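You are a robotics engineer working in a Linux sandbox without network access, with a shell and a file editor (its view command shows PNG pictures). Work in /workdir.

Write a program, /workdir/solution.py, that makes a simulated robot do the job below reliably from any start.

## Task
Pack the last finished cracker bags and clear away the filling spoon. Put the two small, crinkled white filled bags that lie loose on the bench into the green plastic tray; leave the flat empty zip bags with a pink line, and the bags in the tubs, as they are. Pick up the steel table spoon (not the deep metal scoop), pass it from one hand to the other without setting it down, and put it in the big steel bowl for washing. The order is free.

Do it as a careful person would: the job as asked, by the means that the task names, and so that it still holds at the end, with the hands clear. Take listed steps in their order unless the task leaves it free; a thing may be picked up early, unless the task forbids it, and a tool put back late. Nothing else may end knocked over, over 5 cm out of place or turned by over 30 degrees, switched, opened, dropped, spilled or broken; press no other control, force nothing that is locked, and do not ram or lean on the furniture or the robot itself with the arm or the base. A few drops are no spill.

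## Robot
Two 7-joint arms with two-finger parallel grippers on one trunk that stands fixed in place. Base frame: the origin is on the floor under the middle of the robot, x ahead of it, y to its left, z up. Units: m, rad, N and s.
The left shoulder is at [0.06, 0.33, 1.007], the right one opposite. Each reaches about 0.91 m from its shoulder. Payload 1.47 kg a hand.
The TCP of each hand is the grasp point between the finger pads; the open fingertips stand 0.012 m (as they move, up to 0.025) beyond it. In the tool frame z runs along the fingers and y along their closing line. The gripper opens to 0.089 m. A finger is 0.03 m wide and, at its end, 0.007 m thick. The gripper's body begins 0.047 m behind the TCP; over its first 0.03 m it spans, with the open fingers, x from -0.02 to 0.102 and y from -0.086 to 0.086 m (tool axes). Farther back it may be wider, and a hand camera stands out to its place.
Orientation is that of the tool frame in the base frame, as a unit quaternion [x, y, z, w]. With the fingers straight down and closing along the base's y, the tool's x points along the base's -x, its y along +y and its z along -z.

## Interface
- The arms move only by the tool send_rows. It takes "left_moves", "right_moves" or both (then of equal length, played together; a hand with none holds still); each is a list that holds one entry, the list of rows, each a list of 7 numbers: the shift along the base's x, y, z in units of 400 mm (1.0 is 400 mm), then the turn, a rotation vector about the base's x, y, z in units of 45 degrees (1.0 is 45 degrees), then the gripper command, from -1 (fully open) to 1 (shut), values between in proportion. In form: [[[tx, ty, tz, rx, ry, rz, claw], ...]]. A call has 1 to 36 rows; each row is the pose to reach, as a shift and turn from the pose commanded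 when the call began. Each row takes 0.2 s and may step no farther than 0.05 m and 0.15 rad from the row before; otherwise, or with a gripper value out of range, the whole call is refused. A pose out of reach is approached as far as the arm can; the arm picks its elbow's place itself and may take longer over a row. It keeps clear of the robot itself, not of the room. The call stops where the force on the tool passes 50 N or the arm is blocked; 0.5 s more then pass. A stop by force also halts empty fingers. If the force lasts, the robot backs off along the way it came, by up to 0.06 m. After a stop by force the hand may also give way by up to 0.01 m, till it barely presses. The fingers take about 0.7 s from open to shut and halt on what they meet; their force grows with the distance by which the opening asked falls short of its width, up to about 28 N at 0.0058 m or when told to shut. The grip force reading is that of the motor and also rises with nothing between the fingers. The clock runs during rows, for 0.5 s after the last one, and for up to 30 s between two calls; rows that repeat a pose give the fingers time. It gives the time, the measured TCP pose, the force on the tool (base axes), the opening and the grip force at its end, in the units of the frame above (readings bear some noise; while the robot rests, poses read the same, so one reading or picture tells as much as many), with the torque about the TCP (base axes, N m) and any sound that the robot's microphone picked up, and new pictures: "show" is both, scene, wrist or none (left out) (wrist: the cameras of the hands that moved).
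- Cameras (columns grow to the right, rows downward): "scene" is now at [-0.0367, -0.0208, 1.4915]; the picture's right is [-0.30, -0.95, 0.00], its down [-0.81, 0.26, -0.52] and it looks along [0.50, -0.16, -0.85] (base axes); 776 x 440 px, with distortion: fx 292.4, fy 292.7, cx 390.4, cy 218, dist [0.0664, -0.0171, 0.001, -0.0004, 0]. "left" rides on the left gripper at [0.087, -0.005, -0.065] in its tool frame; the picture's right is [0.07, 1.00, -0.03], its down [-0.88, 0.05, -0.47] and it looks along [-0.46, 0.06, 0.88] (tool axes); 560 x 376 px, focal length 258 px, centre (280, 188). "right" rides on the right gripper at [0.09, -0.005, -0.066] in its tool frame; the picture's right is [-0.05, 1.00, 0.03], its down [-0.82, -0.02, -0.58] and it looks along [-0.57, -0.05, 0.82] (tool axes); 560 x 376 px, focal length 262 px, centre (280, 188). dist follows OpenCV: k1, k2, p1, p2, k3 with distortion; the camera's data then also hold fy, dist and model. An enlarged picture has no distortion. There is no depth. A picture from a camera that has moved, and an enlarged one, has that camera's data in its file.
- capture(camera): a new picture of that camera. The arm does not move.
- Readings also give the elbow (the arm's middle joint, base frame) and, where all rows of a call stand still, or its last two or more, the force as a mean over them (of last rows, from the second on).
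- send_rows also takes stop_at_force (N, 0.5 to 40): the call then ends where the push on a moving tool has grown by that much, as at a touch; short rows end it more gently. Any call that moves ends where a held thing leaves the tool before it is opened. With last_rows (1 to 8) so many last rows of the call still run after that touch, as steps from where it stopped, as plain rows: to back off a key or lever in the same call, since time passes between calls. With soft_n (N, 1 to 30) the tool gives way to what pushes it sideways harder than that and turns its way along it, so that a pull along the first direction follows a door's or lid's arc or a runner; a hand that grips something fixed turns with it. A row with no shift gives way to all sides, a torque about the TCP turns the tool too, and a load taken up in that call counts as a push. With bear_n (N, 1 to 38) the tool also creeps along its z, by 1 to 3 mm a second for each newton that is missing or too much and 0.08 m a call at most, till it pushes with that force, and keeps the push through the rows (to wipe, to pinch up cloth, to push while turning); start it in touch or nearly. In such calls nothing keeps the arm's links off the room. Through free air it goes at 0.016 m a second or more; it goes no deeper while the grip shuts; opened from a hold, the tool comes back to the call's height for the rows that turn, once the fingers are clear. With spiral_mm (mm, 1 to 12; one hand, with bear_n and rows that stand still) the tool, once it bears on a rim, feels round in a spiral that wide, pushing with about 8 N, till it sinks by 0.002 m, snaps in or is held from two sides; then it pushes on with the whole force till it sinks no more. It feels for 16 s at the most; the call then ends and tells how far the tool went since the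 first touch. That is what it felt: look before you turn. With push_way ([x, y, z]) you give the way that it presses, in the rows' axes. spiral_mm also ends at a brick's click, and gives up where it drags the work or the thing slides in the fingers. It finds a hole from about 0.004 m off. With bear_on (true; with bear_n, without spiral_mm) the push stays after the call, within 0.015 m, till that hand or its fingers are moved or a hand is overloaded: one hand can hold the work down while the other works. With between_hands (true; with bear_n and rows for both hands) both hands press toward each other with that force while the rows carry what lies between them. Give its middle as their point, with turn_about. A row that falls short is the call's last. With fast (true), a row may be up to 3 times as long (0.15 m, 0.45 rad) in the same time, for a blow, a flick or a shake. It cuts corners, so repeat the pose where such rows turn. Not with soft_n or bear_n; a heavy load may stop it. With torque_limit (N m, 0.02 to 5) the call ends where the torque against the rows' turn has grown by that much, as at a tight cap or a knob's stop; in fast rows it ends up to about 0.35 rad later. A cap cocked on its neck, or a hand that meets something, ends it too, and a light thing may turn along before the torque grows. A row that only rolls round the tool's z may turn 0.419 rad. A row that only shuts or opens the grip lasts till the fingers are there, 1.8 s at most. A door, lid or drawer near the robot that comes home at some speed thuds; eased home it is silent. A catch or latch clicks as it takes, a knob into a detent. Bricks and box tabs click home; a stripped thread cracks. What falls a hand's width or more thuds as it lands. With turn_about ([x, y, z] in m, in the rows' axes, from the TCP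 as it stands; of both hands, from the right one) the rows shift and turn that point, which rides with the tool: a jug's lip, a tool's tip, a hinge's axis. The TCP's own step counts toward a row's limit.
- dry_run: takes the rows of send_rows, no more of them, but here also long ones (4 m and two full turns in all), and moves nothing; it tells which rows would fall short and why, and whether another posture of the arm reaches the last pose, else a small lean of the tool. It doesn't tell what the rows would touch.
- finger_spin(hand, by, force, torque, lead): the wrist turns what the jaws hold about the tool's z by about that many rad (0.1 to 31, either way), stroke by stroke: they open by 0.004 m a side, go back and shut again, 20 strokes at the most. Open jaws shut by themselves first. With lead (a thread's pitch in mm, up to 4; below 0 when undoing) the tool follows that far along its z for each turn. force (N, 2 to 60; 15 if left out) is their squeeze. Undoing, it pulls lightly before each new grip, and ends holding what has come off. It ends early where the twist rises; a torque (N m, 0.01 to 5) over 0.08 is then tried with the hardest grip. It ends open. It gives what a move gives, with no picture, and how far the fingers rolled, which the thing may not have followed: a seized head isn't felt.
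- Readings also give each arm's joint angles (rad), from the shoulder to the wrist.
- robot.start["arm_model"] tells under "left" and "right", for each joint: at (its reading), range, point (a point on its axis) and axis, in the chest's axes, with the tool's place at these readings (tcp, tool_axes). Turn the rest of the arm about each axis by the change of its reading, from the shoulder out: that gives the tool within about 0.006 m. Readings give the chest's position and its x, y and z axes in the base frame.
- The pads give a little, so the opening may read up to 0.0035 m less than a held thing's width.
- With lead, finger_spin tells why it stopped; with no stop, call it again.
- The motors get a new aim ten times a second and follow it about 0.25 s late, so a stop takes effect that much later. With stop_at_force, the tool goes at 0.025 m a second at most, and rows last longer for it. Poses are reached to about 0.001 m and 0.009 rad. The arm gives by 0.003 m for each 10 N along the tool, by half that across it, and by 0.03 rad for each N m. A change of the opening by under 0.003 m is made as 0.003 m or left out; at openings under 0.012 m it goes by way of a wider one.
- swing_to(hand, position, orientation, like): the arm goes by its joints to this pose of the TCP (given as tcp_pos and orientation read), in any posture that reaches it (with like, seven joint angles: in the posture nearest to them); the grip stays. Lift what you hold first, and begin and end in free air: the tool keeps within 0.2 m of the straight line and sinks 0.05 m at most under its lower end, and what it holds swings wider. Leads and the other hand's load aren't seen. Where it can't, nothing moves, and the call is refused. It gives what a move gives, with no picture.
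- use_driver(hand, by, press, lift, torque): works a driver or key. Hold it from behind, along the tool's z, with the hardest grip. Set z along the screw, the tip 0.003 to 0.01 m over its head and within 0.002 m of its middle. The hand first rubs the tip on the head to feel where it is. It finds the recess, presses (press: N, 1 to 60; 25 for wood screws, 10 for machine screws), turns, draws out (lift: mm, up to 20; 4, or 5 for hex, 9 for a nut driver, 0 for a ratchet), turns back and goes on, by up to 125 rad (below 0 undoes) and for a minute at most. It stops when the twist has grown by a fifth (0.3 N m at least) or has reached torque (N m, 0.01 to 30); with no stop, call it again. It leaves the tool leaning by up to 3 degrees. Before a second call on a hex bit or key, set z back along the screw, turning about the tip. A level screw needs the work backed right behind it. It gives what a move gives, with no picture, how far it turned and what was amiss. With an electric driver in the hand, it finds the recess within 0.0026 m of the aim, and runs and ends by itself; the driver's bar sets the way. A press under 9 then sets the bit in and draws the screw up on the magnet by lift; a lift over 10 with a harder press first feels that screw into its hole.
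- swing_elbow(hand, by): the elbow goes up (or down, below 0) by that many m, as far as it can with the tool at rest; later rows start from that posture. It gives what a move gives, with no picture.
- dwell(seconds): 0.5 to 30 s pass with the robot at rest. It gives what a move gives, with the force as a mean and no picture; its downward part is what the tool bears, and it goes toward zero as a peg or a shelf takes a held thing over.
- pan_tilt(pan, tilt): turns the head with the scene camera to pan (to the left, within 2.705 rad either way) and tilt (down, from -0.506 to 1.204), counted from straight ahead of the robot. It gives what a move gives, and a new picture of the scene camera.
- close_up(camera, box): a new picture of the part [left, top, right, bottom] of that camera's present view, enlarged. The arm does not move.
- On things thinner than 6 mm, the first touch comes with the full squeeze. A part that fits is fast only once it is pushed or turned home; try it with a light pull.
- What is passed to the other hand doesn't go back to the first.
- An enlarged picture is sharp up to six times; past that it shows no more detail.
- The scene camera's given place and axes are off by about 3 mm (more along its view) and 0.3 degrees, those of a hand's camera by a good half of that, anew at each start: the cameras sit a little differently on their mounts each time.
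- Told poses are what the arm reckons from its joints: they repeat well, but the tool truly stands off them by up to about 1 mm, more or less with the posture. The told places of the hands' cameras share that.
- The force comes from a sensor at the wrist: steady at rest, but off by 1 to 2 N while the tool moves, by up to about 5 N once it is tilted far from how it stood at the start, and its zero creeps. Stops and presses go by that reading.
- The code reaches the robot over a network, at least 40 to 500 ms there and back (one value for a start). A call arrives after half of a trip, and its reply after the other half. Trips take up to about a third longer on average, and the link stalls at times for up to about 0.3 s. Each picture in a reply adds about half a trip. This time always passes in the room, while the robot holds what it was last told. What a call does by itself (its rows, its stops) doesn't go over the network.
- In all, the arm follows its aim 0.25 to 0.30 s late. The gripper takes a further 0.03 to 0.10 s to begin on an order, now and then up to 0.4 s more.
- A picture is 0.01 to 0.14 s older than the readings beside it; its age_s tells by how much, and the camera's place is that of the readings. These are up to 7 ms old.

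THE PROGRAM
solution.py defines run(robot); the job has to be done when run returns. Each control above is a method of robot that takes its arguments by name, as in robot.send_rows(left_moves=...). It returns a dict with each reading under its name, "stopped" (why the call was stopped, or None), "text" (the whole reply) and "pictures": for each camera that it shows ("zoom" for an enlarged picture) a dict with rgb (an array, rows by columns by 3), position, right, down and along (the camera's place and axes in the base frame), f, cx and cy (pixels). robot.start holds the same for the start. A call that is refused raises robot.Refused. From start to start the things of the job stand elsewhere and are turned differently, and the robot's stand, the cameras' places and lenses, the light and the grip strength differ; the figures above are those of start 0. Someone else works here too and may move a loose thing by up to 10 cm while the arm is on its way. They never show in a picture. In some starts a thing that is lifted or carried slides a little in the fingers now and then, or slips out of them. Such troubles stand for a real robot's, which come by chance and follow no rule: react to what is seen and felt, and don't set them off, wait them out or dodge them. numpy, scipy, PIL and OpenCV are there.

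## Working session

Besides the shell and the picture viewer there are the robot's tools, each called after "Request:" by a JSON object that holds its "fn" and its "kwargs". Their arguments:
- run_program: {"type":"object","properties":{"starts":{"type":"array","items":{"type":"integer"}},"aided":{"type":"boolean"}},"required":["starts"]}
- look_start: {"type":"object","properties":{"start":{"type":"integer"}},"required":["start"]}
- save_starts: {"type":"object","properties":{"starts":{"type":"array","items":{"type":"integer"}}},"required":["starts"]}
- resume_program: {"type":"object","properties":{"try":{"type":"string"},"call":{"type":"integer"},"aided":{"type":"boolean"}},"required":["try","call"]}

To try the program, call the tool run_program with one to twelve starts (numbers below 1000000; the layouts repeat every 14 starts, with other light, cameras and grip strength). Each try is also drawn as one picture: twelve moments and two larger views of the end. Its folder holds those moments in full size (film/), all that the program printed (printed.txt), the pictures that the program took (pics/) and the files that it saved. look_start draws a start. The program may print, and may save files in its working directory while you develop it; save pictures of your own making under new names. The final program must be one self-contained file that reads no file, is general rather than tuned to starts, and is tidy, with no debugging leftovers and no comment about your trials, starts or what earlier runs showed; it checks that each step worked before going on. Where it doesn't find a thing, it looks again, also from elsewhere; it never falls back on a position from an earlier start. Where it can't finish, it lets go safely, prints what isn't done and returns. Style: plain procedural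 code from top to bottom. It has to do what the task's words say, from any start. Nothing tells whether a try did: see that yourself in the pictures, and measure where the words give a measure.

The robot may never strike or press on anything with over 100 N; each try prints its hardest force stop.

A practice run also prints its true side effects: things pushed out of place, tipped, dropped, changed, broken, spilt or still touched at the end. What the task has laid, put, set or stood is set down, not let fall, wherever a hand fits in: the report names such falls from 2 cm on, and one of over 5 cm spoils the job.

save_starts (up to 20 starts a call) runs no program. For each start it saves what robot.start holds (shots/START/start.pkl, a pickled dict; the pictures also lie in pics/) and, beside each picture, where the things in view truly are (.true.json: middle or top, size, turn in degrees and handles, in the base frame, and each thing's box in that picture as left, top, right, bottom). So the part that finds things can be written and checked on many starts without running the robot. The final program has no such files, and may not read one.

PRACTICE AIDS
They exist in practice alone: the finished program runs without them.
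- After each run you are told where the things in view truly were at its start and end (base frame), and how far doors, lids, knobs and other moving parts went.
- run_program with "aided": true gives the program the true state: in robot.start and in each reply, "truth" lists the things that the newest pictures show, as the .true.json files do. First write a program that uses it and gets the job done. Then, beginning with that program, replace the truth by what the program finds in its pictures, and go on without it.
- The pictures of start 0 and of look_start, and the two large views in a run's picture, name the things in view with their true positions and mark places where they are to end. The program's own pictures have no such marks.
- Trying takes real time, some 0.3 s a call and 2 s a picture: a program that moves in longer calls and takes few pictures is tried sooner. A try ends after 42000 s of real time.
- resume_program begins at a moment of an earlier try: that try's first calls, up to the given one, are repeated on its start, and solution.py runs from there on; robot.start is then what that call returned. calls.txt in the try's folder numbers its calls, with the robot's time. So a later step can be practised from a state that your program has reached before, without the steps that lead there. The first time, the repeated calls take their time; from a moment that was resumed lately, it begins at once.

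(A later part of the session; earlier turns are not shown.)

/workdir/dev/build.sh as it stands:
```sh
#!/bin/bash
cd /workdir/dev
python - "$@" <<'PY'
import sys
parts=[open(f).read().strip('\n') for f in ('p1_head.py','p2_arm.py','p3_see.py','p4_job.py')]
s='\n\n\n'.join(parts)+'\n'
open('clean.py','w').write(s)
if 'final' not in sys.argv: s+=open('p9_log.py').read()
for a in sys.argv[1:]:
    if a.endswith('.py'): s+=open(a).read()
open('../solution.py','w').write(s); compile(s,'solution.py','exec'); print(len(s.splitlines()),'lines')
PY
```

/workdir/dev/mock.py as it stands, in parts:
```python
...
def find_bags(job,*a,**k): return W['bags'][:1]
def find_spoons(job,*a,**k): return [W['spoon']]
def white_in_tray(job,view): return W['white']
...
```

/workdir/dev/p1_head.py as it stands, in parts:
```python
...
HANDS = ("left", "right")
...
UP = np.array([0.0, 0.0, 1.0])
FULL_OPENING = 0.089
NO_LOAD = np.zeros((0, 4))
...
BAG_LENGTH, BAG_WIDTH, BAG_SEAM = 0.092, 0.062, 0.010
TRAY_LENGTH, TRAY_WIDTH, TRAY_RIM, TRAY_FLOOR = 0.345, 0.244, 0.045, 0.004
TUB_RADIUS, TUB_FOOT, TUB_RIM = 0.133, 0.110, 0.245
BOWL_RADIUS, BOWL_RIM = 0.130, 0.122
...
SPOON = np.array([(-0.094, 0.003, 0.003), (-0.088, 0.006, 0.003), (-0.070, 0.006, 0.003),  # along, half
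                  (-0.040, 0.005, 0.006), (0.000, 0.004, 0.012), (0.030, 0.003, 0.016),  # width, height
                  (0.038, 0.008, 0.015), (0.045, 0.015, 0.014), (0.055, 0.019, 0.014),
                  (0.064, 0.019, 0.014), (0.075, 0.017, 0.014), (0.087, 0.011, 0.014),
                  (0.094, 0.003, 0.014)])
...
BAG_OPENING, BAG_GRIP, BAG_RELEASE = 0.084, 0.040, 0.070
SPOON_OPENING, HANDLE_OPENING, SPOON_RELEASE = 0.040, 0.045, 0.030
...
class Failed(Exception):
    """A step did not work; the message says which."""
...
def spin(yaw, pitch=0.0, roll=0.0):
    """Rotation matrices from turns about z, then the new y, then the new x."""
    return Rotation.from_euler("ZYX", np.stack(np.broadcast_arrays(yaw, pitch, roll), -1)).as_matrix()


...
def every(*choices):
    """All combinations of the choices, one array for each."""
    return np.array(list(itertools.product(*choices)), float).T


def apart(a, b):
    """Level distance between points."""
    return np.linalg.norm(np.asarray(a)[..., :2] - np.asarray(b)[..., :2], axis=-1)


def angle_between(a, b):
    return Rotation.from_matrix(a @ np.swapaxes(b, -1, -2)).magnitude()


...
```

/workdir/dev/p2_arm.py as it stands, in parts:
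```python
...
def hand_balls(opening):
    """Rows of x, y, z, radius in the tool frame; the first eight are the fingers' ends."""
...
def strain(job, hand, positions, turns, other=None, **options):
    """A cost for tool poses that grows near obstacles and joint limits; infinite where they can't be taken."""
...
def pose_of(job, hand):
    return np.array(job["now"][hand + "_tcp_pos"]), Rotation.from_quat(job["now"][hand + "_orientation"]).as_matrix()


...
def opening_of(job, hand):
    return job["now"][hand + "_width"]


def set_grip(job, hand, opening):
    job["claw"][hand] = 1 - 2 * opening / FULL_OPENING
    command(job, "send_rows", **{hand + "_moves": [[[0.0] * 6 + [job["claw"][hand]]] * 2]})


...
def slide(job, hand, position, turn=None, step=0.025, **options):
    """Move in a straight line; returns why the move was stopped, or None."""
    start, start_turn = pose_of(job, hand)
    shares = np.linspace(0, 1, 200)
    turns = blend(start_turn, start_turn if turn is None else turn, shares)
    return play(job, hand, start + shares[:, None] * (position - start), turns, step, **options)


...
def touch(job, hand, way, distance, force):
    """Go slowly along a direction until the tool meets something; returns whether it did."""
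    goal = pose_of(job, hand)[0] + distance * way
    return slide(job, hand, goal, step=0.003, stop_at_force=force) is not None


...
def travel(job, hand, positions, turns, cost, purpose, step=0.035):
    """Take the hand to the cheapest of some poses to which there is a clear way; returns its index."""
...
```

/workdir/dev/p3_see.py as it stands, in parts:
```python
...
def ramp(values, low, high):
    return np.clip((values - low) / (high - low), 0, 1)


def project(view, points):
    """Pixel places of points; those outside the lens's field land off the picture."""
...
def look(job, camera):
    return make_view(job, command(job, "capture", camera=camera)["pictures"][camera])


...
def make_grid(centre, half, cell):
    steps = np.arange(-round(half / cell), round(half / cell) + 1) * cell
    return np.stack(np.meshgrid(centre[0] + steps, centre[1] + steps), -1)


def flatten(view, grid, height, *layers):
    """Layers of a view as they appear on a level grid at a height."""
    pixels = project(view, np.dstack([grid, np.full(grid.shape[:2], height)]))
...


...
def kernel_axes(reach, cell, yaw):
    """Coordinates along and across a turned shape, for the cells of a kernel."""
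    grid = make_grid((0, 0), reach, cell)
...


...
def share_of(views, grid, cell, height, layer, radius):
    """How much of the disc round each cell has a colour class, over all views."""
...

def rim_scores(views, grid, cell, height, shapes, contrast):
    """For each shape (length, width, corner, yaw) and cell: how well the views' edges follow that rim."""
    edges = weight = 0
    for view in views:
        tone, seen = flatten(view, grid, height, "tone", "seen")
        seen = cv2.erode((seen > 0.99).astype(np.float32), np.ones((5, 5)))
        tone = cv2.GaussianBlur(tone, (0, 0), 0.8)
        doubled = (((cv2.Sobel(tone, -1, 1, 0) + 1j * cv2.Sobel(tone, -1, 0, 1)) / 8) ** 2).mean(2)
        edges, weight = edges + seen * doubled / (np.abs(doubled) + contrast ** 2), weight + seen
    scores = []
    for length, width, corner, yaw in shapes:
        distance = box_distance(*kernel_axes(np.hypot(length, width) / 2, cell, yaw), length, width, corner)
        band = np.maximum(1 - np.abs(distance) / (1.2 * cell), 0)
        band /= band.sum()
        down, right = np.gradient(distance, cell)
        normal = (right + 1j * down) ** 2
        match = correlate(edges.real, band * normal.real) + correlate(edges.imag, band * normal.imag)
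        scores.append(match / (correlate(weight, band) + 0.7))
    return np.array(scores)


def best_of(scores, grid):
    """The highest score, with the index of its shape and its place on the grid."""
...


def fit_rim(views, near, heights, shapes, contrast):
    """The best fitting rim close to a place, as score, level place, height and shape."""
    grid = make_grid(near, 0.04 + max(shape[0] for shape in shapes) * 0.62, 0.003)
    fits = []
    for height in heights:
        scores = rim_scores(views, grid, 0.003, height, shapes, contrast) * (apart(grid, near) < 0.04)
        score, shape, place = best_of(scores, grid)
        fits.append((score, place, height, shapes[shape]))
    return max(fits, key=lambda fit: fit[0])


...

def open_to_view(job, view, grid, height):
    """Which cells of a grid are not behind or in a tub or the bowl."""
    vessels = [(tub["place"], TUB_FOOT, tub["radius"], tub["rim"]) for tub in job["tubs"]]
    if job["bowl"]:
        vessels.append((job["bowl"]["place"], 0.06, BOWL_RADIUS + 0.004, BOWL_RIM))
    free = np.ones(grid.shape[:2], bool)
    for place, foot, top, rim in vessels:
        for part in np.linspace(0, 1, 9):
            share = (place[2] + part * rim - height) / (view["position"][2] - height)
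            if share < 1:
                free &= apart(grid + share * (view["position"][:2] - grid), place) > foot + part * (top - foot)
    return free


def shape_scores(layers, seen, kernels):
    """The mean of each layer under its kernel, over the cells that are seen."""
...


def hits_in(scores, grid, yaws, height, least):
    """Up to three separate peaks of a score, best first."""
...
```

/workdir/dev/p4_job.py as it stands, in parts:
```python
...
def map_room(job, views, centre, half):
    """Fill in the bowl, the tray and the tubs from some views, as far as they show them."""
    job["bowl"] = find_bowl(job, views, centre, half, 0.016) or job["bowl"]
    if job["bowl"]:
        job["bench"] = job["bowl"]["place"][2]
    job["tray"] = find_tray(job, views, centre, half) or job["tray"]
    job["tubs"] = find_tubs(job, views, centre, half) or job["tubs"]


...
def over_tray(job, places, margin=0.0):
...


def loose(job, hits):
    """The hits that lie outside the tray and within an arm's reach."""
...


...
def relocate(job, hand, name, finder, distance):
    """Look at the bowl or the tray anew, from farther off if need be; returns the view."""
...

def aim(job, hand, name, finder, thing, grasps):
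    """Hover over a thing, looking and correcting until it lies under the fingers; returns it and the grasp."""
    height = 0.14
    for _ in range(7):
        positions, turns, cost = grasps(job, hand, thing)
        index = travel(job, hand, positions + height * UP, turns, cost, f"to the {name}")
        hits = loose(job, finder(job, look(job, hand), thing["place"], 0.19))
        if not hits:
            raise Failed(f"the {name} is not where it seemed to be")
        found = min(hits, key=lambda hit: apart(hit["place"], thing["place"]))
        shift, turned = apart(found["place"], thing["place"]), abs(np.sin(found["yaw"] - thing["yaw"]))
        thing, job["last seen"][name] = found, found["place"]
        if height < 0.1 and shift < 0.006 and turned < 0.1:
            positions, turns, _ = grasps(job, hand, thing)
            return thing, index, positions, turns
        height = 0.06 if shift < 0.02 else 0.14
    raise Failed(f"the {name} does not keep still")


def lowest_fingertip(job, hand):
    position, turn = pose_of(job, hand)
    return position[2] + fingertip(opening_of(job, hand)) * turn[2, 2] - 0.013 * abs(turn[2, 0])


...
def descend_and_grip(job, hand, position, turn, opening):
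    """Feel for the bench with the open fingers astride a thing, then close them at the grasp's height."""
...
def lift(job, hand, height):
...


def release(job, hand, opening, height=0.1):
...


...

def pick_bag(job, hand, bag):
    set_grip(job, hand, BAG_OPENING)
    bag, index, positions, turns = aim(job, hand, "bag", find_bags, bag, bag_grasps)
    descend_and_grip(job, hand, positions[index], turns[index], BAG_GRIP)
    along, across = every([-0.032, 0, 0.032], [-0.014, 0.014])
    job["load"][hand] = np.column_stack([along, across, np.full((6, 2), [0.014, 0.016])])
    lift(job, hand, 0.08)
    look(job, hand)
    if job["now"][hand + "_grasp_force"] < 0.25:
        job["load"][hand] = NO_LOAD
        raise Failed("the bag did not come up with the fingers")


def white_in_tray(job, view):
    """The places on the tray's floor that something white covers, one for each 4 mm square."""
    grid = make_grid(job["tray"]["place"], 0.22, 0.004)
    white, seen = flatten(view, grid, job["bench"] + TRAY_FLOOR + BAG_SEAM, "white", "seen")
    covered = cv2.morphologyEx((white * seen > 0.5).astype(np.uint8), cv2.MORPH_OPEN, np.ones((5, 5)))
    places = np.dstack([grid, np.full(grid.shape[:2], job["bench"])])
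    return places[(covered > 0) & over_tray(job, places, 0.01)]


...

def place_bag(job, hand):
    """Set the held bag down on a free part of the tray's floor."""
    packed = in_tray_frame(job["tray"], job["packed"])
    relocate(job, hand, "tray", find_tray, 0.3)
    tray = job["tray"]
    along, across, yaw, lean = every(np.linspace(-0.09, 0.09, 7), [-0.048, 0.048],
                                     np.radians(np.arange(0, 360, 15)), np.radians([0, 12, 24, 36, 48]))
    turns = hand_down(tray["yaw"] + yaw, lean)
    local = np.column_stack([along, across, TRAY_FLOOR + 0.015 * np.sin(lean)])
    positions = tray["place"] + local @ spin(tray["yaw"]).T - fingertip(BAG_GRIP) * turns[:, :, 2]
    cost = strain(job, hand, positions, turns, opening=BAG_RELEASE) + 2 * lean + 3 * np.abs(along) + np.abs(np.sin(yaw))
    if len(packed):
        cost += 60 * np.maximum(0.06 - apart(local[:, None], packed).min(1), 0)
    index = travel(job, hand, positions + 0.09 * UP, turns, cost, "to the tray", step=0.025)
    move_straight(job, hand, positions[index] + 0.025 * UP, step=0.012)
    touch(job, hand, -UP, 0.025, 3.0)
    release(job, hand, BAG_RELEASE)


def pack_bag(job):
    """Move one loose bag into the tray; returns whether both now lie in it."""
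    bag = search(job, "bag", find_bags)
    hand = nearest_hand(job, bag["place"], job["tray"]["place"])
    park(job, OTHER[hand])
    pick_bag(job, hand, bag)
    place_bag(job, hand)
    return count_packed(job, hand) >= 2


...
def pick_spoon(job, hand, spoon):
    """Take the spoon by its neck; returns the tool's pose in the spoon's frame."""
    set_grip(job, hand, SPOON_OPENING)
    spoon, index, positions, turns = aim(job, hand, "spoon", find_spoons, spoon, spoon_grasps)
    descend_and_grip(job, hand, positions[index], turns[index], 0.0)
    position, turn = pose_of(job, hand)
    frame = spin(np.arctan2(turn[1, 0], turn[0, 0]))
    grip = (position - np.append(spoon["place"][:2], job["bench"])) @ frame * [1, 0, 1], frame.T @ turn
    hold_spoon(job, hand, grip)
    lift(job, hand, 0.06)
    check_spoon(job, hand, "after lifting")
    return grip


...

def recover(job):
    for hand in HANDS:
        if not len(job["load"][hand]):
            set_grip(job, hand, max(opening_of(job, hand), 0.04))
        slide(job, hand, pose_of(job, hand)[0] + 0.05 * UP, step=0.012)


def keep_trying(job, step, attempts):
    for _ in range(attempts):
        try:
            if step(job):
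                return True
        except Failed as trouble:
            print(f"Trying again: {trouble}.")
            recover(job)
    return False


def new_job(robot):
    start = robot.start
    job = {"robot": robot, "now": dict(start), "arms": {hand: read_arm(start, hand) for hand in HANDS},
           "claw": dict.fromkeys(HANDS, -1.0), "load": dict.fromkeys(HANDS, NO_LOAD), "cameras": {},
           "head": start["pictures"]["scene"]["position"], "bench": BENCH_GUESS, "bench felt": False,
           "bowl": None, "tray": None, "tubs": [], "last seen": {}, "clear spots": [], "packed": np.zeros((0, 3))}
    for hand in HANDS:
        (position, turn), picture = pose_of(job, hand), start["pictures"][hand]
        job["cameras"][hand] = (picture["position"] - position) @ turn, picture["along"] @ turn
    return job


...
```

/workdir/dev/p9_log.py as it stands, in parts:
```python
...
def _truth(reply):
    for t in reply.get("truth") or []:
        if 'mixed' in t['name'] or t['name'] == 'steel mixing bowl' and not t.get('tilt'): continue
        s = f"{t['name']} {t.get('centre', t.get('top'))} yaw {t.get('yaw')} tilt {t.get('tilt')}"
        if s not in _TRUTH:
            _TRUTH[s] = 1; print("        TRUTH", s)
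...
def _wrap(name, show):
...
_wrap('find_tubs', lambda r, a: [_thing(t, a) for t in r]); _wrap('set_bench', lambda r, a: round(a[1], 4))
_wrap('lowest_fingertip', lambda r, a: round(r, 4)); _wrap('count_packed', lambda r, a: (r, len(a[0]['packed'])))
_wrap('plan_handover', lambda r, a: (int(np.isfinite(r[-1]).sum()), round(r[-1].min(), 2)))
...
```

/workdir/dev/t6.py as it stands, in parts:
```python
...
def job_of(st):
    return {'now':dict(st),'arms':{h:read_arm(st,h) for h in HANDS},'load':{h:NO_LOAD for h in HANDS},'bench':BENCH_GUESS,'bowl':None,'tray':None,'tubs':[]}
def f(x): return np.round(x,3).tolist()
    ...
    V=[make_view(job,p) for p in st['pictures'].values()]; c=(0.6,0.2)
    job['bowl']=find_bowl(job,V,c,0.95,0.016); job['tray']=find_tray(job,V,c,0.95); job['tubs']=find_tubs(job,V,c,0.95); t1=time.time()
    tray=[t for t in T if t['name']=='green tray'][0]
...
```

View /tmp/m.png

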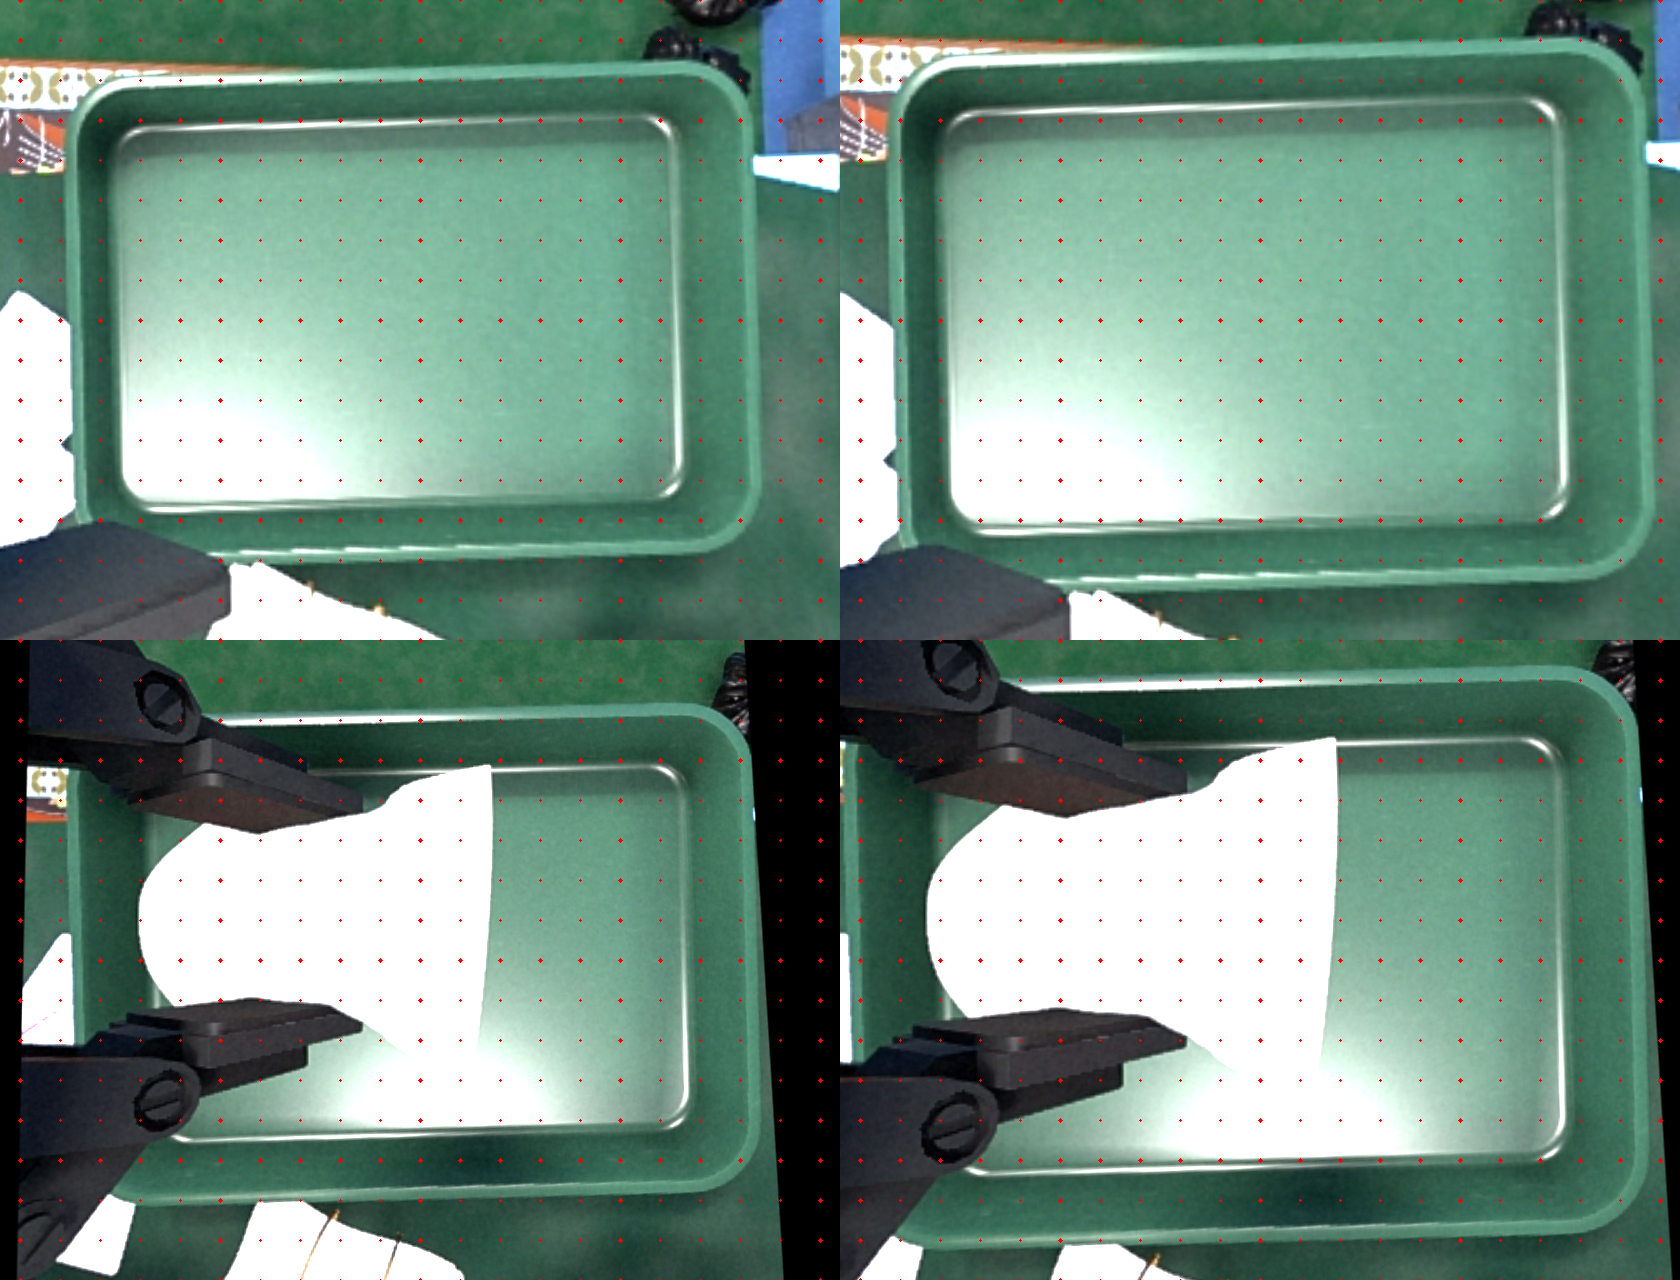

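```bash
cd /workdir/dev; python - <<'EOF'
def sub(fn,a,b):
    s=open(fn).read(); assert a in s,(fn,a); open(fn,'w').write(s.replace(a,b))
def between(fn,a,b,new):
    s=open(fn).read(); i=s.index(a); j=s.index(b,i) if b else len(s); open(fn,'w').write(s[:i]+new+s[j:])
sub('p1_head.py','0.345, 0.244, 0.045','0.340, 0.241, 0.045')
between('p3_see.py','def fit_rim','def open_to_view','''def fit_rim(score_rims, views, near, heights, shapes):
    """The best fitting rim close to a place, as score, level place, height and shape."""
    grid = make_grid(near, 0.04 + max(shape[0] for shape in shapes) * 0.62, 0.003)
    fits = []
    for height in heights:
        score, shape, place = best_of(score_rims(views, grid, 0.003, height, shapes) * (apart(grid, near) < 0.04), grid)
        fits.append((score, place, height, shapes[shape]))
    return max(fits, key=lambda fit: fit[0])


def circles(*radii):
    return [(2 * radius, 2 * radius, radius, 0.0) for radius in radii]


def bowl_scores(views, grid, cell, rim, shapes):
    return rim_scores(views, grid, cell, rim, shapes, contrast=0.15)


def find_bowl(job, views, centre, half):
    """The steel bowl: a round rim with grey inside it. Several views also tell its height."""
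    grid, rim = make_grid(centre, half, 0.006), job["bench"] + BOWL_RIM
    scores = bowl_scores(views, grid, 0.006, rim, circles(0.97 * BOWL_RADIUS, 1.02 * BOWL_RADIUS))
    scores *= ramp(share_of(views, grid, 0.006, rim, "grey", 0.11), 0.1, 0.5)
    heights = [rim] if job["bench felt"] or len(views) == 1 else rim + np.linspace(-0.016, 0.016, 9)
    score, place, height, _ = fit_rim(bowl_scores, views, best_of(scores, grid)[2], heights,
                                      circles(*BOWL_RADIUS * np.linspace(0.94, 1.06, 7)))
    if min(score, scores.max()) < 0.16:
        return None
    return {"place": np.append(place, height - BOWL_RIM), "held by": None, "score": (score, scores.max())}


def tray_scores(views, grid, cell, rim, shapes):
    """The mean match of the tray's rim and of the outline of its floor."""
    floors = [(length - 0.029, width - 0.029, 0.015, yaw) for length, width, _, yaw in shapes]
    return (rim_scores(views, grid, cell, rim, shapes, contrast=0.035)
            + rim_scores(views, grid, cell, rim - TRAY_RIM + TRAY_FLOOR, floors, contrast=0.035)) / 2


def find_tray(job, views, centre, half):
    """The tray: a rectangular rim and floor with green inside."""
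    grid, rim = make_grid(centre, half, 0.006), job["bench"] + TRAY_RIM
    shapes = [(TRAY_LENGTH, TRAY_WIDTH, 0.03, yaw) for yaw in np.radians(np.arange(0, 180, 4))]
    scores = tray_scores(views, grid, 0.006, rim, shapes)
    scores *= ramp(share_of(views, grid, 0.006, rim, "green", 0.13), 0.05, 0.3)
    _, shape, near = best_of(scores, grid)
    shapes = [(scale * TRAY_LENGTH, scale * TRAY_WIDTH, 0.03, shapes[shape][3] + turn)
              for scale in (0.96, 0.98, 1.0, 1.02, 1.04) for turn in np.radians([-2, -1, 0, 1, 2])]
    score, place, _, shape = fit_rim(tray_scores, views, near, rim + np.array([-0.004, 0, 0.004]), shapes)
    if min(score, scores.max()) < 0.2:
        return None
    return {"place": np.append(place, job["bench"]), "size": np.array(shape[:2]), "yaw": shape[3],
            "score": (score, scores.max())}


def find_tubs(job, views, centre, half):
    """The tall tubs: round rims high over the bench, with white below them."""
    grid, bench = make_grid(centre, half, 0.006), job["bench"]
    scores = np.vstack([rim_scores(views, grid, 0.006, bench + TUB_RIM + rise, circles(TUB_RADIUS))
                        for rise in (-0.01, 0.01)])
    scores *= ramp(share_of(views, grid, 0.006, bench + TUB_RIM - 0.03, "white", 0.09), 0.1, 0.6)
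    scores *= ramp(share_of(views, grid, 0.006, bench + 0.04, "grey", 0.09), 0.2, 0.7)
    if job["bowl"]:
        scores *= apart(grid, job["bowl"]["place"]) > 0.2
    tubs = []
    while len(tubs) < 3 and scores.max() > 0.13:
        score, place, height, shape = fit_rim(rim_scores, views, best_of(scores, grid)[2],
                                          bench + TUB_RIM + np.linspace(-0.02, 0.03, 6),
                                          circles(*TUB_RADIUS * np.linspace(0.94, 1.12, 5)))
        tubs.append({"place": np.append(place, bench), "radius": max(shape[2], TUB_RADIUS), "rim": height - bench,
                     "score": (score, scores.max())})
        scores *= apart(grid, place) > 0.22
    return tubs


''')
sub('p3_see.py','def rim_scores(views, grid, cell, height, shapes, contrast):','def rim_scores(views, grid, cell, height, shapes, contrast=0.06):')
between('p3_see.py','def find_spoons',None,'''def match_spoon(job, view, centre, half, cell, yaws, least):
    """Hits for the spoon's outline: a head and a handle that are not green, on green."""
    grid, height = make_grid(centre, half, cell), job["bench"] + 0.011
    green, seen = flatten(view, grid, height, "green", "seen")
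    seen = seen * open_to_view(job, view, grid, height)
    scores = []
    for yaw in yaws:
        along, across = kernel_axes(0.108, cell, yaw)
        distance = np.maximum(np.abs(across) - np.interp(along, SPOON[:, 0], SPOON[:, 1]), np.abs(along) - SPOON[-1, 0])
        inside, border = ramp(distance, cell / 2, -cell / 2), ramp(np.abs(distance - 0.007), 0.006, 0.003)
        head = along > 0.03
        parts = shape_scores([1 - green, green, 1 - green, green], seen,
                             [inside * head, border * head, inside * ~head, border * ~head])
        scores.append(np.sqrt(np.maximum(parts[0] + parts[1] - 1, 0) * np.maximum(parts[2] + parts[3] - 1, 0)))
    return hits_in(np.array(scores), grid, yaws, job["bench"], least)


def find_spoons(job, view, centre, half, least=0.5):
    """Spoons in a view, best first: matched coarsely, then finely."""
    hits = []
    for rough in match_spoon(job, view, centre, half, 0.004, np.radians(np.arange(0, 360, 5)), 0.7 * least):
        yaws = rough["yaw"] + np.radians(np.add.outer([0, 180], np.arange(-4.5, 5, 1.5))).ravel()
        hits += match_spoon(job, view, rough["place"], 0.125, 0.0015, yaws, least)[:1]
    return sorted(hits, key=lambda hit: -hit["score"])
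''')
sub('p4_job.py','find_bowl(job, views, centre, half, 0.016)','find_bowl(job, views, centre, half)')
between('p4_job.py','def aim(','def lowest_fingertip','''def aim(job, hand, name, finder, thing, grasps):
    """Hover over a thing, looking and correcting until it lies under the fingers; returns it and the grasp."""
    for looks in range(8):
        (position, turn), (positions, turns, cost) = pose_of(job, hand), grasps(job, hand, thing)
        turned = angle_between(turns, turn)
        cost += 0.2 * (turned > 0.1) * (looks > 0)
        best = cost.argmin()
        over = looks > 0 and apart(position, positions[best]) < 0.025 and turned[best] < 0.3
        if over and np.isfinite(cost[best]) and np.linalg.norm(position - 0.06 * UP - positions[best]) < 0.006:
            return thing, positions[best], turns[best]
        travel(job, hand, positions + (0.06 if over else 0.14) * UP, turns, cost, f"to the {name}")
        hits = loose(job, finder(job, look(job, hand), thing["place"], 0.21))
        if not hits:
            raise Failed(f"the {name} is not where it seemed to be")
        thing = min(hits, key=lambda hit: apart(hit["place"], job["last seen"][name]))
        job["last seen"][name] = thing["place"]
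    raise Failed(f"the {name} does not keep still")


''')
between('p4_job.py','def pick_bag','def place_bag','''def bag_in_view(job, hand):
    """How much of the space between the fingers is white in the hand's camera."""
    view, (position, turn) = look(job, hand), pose_of(job, hand)
    x, y, z = every(np.linspace(-0.025, 0.03, 12), np.linspace(-0.01, 0.01, 5), [0.01])
    pixels = project(view, position + np.column_stack([x, y, z])[None] @ turn.T)
    return cv2.remap(view["white"], pixels, None, cv2.INTER_LINEAR).mean()


def pick_bag(job, hand, bag):
    set_grip(job, hand, BAG_OPENING)
    _, position, turn = aim(job, hand, "bag", find_bags, bag, bag_grasps)
    descend_and_grip(job, hand, position, turn, BAG_GRIP)
    along, across = every([-0.032, 0, 0.032], [-0.014, 0.014])
    job["load"][hand] = np.column_stack([along, across, np.full((6, 2), [0.014, 0.016])])
    lift(job, hand, 0.08)
    if bag_in_view(job, hand) < 0.6:
        raise Failed("the bag did not come up with the fingers")
    job["bags lifted"] += 1


def white_in_tray(job, view):
    """The places on the tray's floor that something white covers, one for each 4 mm square."""
    grid = make_grid(job["tray"]["place"], 0.22, 0.004)
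    places = np.dstack([grid, np.full(grid.shape[:2], job["bench"])])
    white, tone, seen = flatten(view, grid, job["bench"] + TRAY_FLOOR + BAG_SEAM, "white", "tone", "seen")
    tone = cv2.medianBlur(tone.min(2), 3) * over_tray(job, places, 0.012)
    bright = (white * seen > 0.5) & (tone > tone.max() - 0.3)
    return places[cv2.morphologyEx(bright.astype(np.uint8), cv2.MORPH_OPEN, np.ones((5, 5))) > 0]


def count_packed(job, hand):
    set_grip(job, hand, FULL_OPENING)
    job["packed"] = white_in_tray(job, relocate(job, hand, "tray", find_tray, 0.42))
    return round(len(job["packed"]) * 0.004 ** 2 / (0.9 * BAG_LENGTH * BAG_WIDTH))


''')
sub('p4_job.py','return count_packed(job, hand) >= 2','return min(count_packed(job, hand), job["bags lifted"]) >= 2')
sub('p4_job.py','''    spoon, index, positions, turns = aim(job, hand, "spoon", find_spoons, spoon, spoon_grasps)
    descend_and_grip(job, hand, positions[index], turns[index], 0.0)''','''    spoon, position, turn = aim(job, hand, "spoon", find_spoons, spoon, spoon_grasps)
    descend_and_grip(job, hand, position, turn, 0.0)''')
between('p4_job.py','def recover','def keep_trying','''def put_back(job, hand):
    """Set what a hand holds down where the last thing was picked up."""
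    position, turn = pose_of(job, hand)
    turns = spin(np.radians(np.arange(0, 360, 20))) @ turn
    balls = np.vstack([hand_balls(opening_of(job, hand)), job["load"][hand]])
    depth = (balls[:, 3] - balls[:, :3] @ turn[2]).max()
    positions = job["clear spots"][-1] - turns @ job["load"][hand][:, :3].mean(0) * [1, 1, 0] + (depth + 0.04) * UP
    cost = strain(job, hand, positions, turns) + 0.3 * angle_between(turns, turn)
    travel(job, hand, positions, turns, cost, "to set its load down", step=0.02)
    touch(job, hand, -UP, 0.05, 2.5)
    release(job, hand, min(opening_of(job, hand) + 0.03, FULL_OPENING))


def recover(job):
    """Leave both hands empty and off the bench."""
    for hand in HANDS:
        if opening_of(job, hand) < 0.003 or (opening_of(job, hand) > 0.03 and len(job["load"][hand])
                                             and bag_in_view(job, hand) < 0.1):
            job["load"][hand] = NO_LOAD
            set_grip(job, hand, SPOON_OPENING)
        position = pose_of(job, hand)[0]
        if position[2] < job["bench"] + 0.09:
            slide(job, hand, position + 0.06 * UP, step=0.012)
    for hand in HANDS:
        if len(job["load"][hand]):
            put_back(job, hand)


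''')
sub('p4_job.py','"clear spots": [], "packed": np.zeros((0, 3))}','"clear spots": [], "packed": np.zeros((0, 3)),\n           "bags lifted": 0}')
sub('p9_log.py',"_wrap('lowest_fingertip'","_wrap('bag_in_view', lambda r, a: round(float(r), 2)); _wrap('lowest_fingertip'")
sub('p9_log.py',"if 'mixed' in t['name'] or","if t['name'] not in ('fresh cracker bag', 'spoon', 'green tray', 'mixing bowl', 'steel mixing bowl') or")
sub('mock.py',"def white_in_tray","def bag_in_view(job,hand): return 1.0\ndef white_in_tray")
sub('t6.py',"'bowl':None,","'bench felt':False,'bowl':None,"); sub('t6.py',",c,0.95,0.016)",",c,0.95)")
EOF
./build.sh; python mock.py 0 | cut -c1-200; python t6.py 0 1 3 7 8 10 11 13 | cut -c1-330
cat >> t7.py <<'EOF'
    print('   ',find_tray(job,[v],(0.89,-0.17),0.36))
EOF
python t7.py 2>/dev/null
```

```text
1145 lines
start 0
  bag right tray local [-0.091, -0.048] yaw 0 lean 12
  bag right tray local [-0.062, 0.048] yaw 0 lean 24
  handover right n 838 cost 1.26 at [0.443, -0.183, 0.822] h 0.099 lean 32 giver z [-0.0, -0.0, -1.0] taker z [0.46, -0.26, -0.85] 0.5s
  bowl left tool z [0.13, 0.11, -0.98] spoon centre h 0.06 ends [-0.074, -0.062, 0.086] [0.05, 0.042, 0.03] gap [0.02]
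  rows 556 min gap -0.022 ['<module>', 'run', 'keep_trying', 'clear_spoon', 'hand_over', 'set_grip'] 4.7s
0 bench 0.723 bowl [[0.393, 0.162]] ([0.393, 0.161, 0.728], [0.386, 0.395]) tray [0.894, -0.175] ([0.888, -0.169], [0.34, 0.241], [0.398, 0.409]) tubs [([0.696, 0.134], 0.143, 0.225, 0.3160000145435333), ([1.035, 0.146], 0.149, 0.255, 0.2709999978542328)]
    bags [['0.84(9)', '0.51(16)', '0.48![ 0.85 -0.02]'], ['0.94(5)', '0.83(3)', '0.60![0.82 0.01]'], ['0.92(4)', '0.57(6)', '0.54![0.69 0.45]']] spoon [['0.63(6)', '0.56![0.28 0.4 ]', '0.54![0.28 0.35]'], ['0.87(4)', '0.46![0.28 0.06]', '0.44![ 0.28 -0.07]'], ['0.65![0.28 0.4 ]', '0.54(7)', '0.53![ 0.35 -0.23]']] 3.7 9.6
1 bench 0.716 bowl [[0.718, 0.225]] ([0.72, 0.224, 0.716], [0.362, 0.369]) tray [0.89, -0.469] ([0.891, -0.469], [0.347, 0.246], [0.368, 0.372]) tubs [([0.864, -0.013], 0.137, 0.245, 0.27900001406669617), ([1.116, -0.262], 0.149, 0.265, 0.2619999945163727)]
    bags [['0.91(0)', '0.73(1)', '0.34![ 0.68 -0.23]'], ['0.93(5)', '0.92(6)', '0.53![ 0.75 -0.13]'], ['0.93(5)', '0.93(4)', '0.53![ 0.68 -0.22]']] spoon [['0.65(5)', '0.56![0.72 0.4 ]', '0.55![0.63 0.31]'], ['0.80(5)', '0.54![0.37 0.07]', '0.40![ 0.59 -0.01]'], ['0.85(2)', '0.52![0.75 0.45]', '0.47![0.49 0.28]']] 3.8 9.5
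3 bench 0.727 bowl [[0.347, 0.083]] ([0.351, 0.08, 0.728], [0.439, 0.446]) tray [0.933, -0.309] ([0.942, -0.316], [0.347, 0.246], [0.394, 0.407]) tubs [([0.633, -0.001], 0.143, 0.235, 0.28200000524520874), ([0.984, -0.007], 0.149, 0.265, 0.2590000033378601)]
    bags [['0.92(11)', '0.83(12)', '0.57![ 0.79 -0.17]'], ['0.93(4)', '0.72(4)', '0.46![ 0.62 -0.28]'], ['0.92(4)', '0.70(5)', '0.34![ 0.62 -0.28]']] spoon [['0.86(13)', '0.50![ 0.39 -0.23]', '0.43![ 0.39 -0.23]'], ['0.92(4)', '0.50![ 0.38 -0.22]', '0.44![ 0.44 -0.4 ]'], ['0.55(4)', '0.52![ 0.38 -0.22]', '0.37![0.62 0.25]']] 3.6
7 bench 0.711 bowl [[0.653, 0.285]] ([0.648, 0.287, 0.712], [0.288, 0.285]) tray [0.885, -0.372] ([0.876, -0.364], [0.34, 0.241], [0.346, 0.338]) tubs [([1.065, -0.154], 0.143, 0.275, 0.257999986410141), ([0.804, 0.065], 0.133, 0.255, 0.24199999868869781)]
    bags [['0.90(5)', '0.81(4)', '0.47![ 0.66 -0.16]'], ['0.95(7)', '0.93(8)', '0.51![ 0.85 -0.13]'], ['0.95(5)', '0.90(11)', '0.51![ 0.65 -0.13]']] spoon [['0.88(4)', '0.51![0.64 0.53]', '0.49![0.56 0.36]'], ['0.81(6)', '0.41![ 0.38 -0.28]', '0.39![ 0.64 -0.1 ]'], ['0.94(9)', '0.57![0.68 0.54]', '0.46![0.46 0.38]']] 3.6 9.2
8 bench 0.725 bowl [[0.65, 0.266]] ([0.642, 0.266, 0.728], [0.385, 0.405]) tray [0.799, -0.337] ([0.798, -0.331], [0.347, 0.246], [0.419, 0.414]) tubs [([0.807, 0.044], 0.133, 0.245, 0.31200000643730164), ([1.092, -0.172], 0.149, 0.255, 0.2809999883174896)]
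    bags [['0.93(9)', '0.92(3)', '0.47![ 0.72 -0.08]'], ['0.93(4)', '0.50(5)', '0.32![ 0.87 -0.15]'], ['0.94(0)', '0.89(3)', '0.43![ 0.66 -0.19]']] spoon [['0.56(6)', '0.52![0.61 0.54]', '0.50![0.61 0.54]'], ['0.64(7)', '0.54![0.43 0.2 ]', '0.53![ 0.67 -0.26]'], ['0.58(4)', '0.57![0.76 0.59]', '0.56![0.6  0.41]']] 3.5 9.5
10 bench 0.729 bowl [] ([0.456, 0.995, 0.716], [0.268, 0.217]) tray [0.581, 0.376] ([0.585, 0.38], [0.347, 0.246], [0.511, 0.491]) tubs [([0.6, 0.758], 0.137, 0.255, 0.27300000190734863), ([0.891, 0.515], 0.149, 0.265, 0.23800000548362732)]
    bags [['0.57![0.44 0.53]', '0.52![0.52 0.61]', '0.34![0.69 0.55]'], ['0.49![0.44 0.55]', '0.43![0.7  0.56]', '0.41![0.52 0.63]'], ['0.93(4)', '0.87(6)', '0.49![0.44 0.52]']] spoon [['0.57![0.47 0.22]', '0.41![0.36 0.27]', '0.39![-0.13  0.48]'], ['0.49![0.54 0.19]', '0.48![0.63 0.2 ]', '0.48![0.61 0.5 ]'], ['0.76(8)', '0.53![
11 bench 0.73 bowl [[0.542, 0.804]] ([0.555, 0.821, 0.708], [0.278, 0.256]) tray [0.705, 0.205] ([0.708, 0.203], [0.354, 0.251], [0.508, 0.484]) tubs [([0.972, 0.353], 0.143, 0.275, 0.28200000524520874), ([0.717, 0.578], 0.133, 0.245, 0.20900000631809235)]
    bags [['0.59![0.57 0.36]', '0.53![0.63 0.43]', '0.45![0.87 0.51]'], ['0.79(2)', '0.70(9)', '0.40![0.56 0.35]'], ['0.91(4)', '0.88(4)', '0.54![0.81 0.37]']] spoon [['0.57![0.53 0.11]', '0.44![0.4  0.15]', '0.33![0.62 0.39]'], ['0.45![0.59 0.09]', '0.41![0.46 0.11]', '0.39![0.59 0.18]'], ['0.85(4)', '0.45![0.58 0.13]', '0.41![
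13 bench 0.713 bowl [] ([0.798, 0.299, 0.716], [0.363, 0.341]) tray [0.928, -0.372] ([0.918, -0.361], [0.34, 0.241], [0.379, 0.357]) tubs [([0.876, 0.056], 0.133, 0.275, 0.27399998903274536), ([1.164, -0.184], 0.143, 0.265, 0.2619999945163727)]
    bags [['0.92(5)', '0.49(11)', '0.34![0.29 0.34]'], ['0.95(9)', '0.83(9)', '0.46![ 0.95 -0.14]'], ['0.96(9)', '0.95(11)', '0.44![ 0.76 -0.14]']] spoon [['0.59(3)', '0.52![0.64 0.32]', '0.44![ 0.61 -0.23]'], ['0.75(5)', '0.54![0.66 0.32]', '0.46![ 0.52 -0.24]'], ['0.79(5)', '0.56![0.7  0.38]', '0.51![ 0.53 -0.04]']] 3.8 10.3
005 0.31450149416923523 176.0 [ 0.896 -0.17 ] 0.5945719 second 0.268984
    {'place': array([ 0.893, -0.179,  0.723]), 'size': array([0.34 , 0.241]), 'yaw': np.float64(-0.017453292519943295), 'score': (0.4858262836933136, np.float32(0.43213356))}
031 0.24767647683620453 4.0 [ 0.896 -0.182] 0.3716195 second 0.22640322
    {'place': array([ 0.893, -0.182,  0.723]), 'size': array([0.34 , 0.241]), 'yaw': np.float64(-0.017453292519943295), 'score': (0.37418508529663086, np.float32(0.3098625))}
033 0.2578333914279938 28.0 [1.076 0.178] -1.1351699e-16 second 0.25123602
    {'place': array([ 0.893, -0.176,  0.723]), 'size': array([0.34 , 0.241]), 'yaw': np.float64(3.1066860685499065), 'score': (0.3249385356903076, np.float32(0.2569036))}
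035 0.2745826840400696 28.0 [1.082 0.178] -1.6853788e-16 second 0.23165919
    {'place': array([ 0.893, -0.176,  0.723]), 'size': array([0.3468 , 0.24582]), 'yaw': np.float64(3.1066860685499065), 'score': (0.2596094608306885, np.float32(0.21155477))}
```

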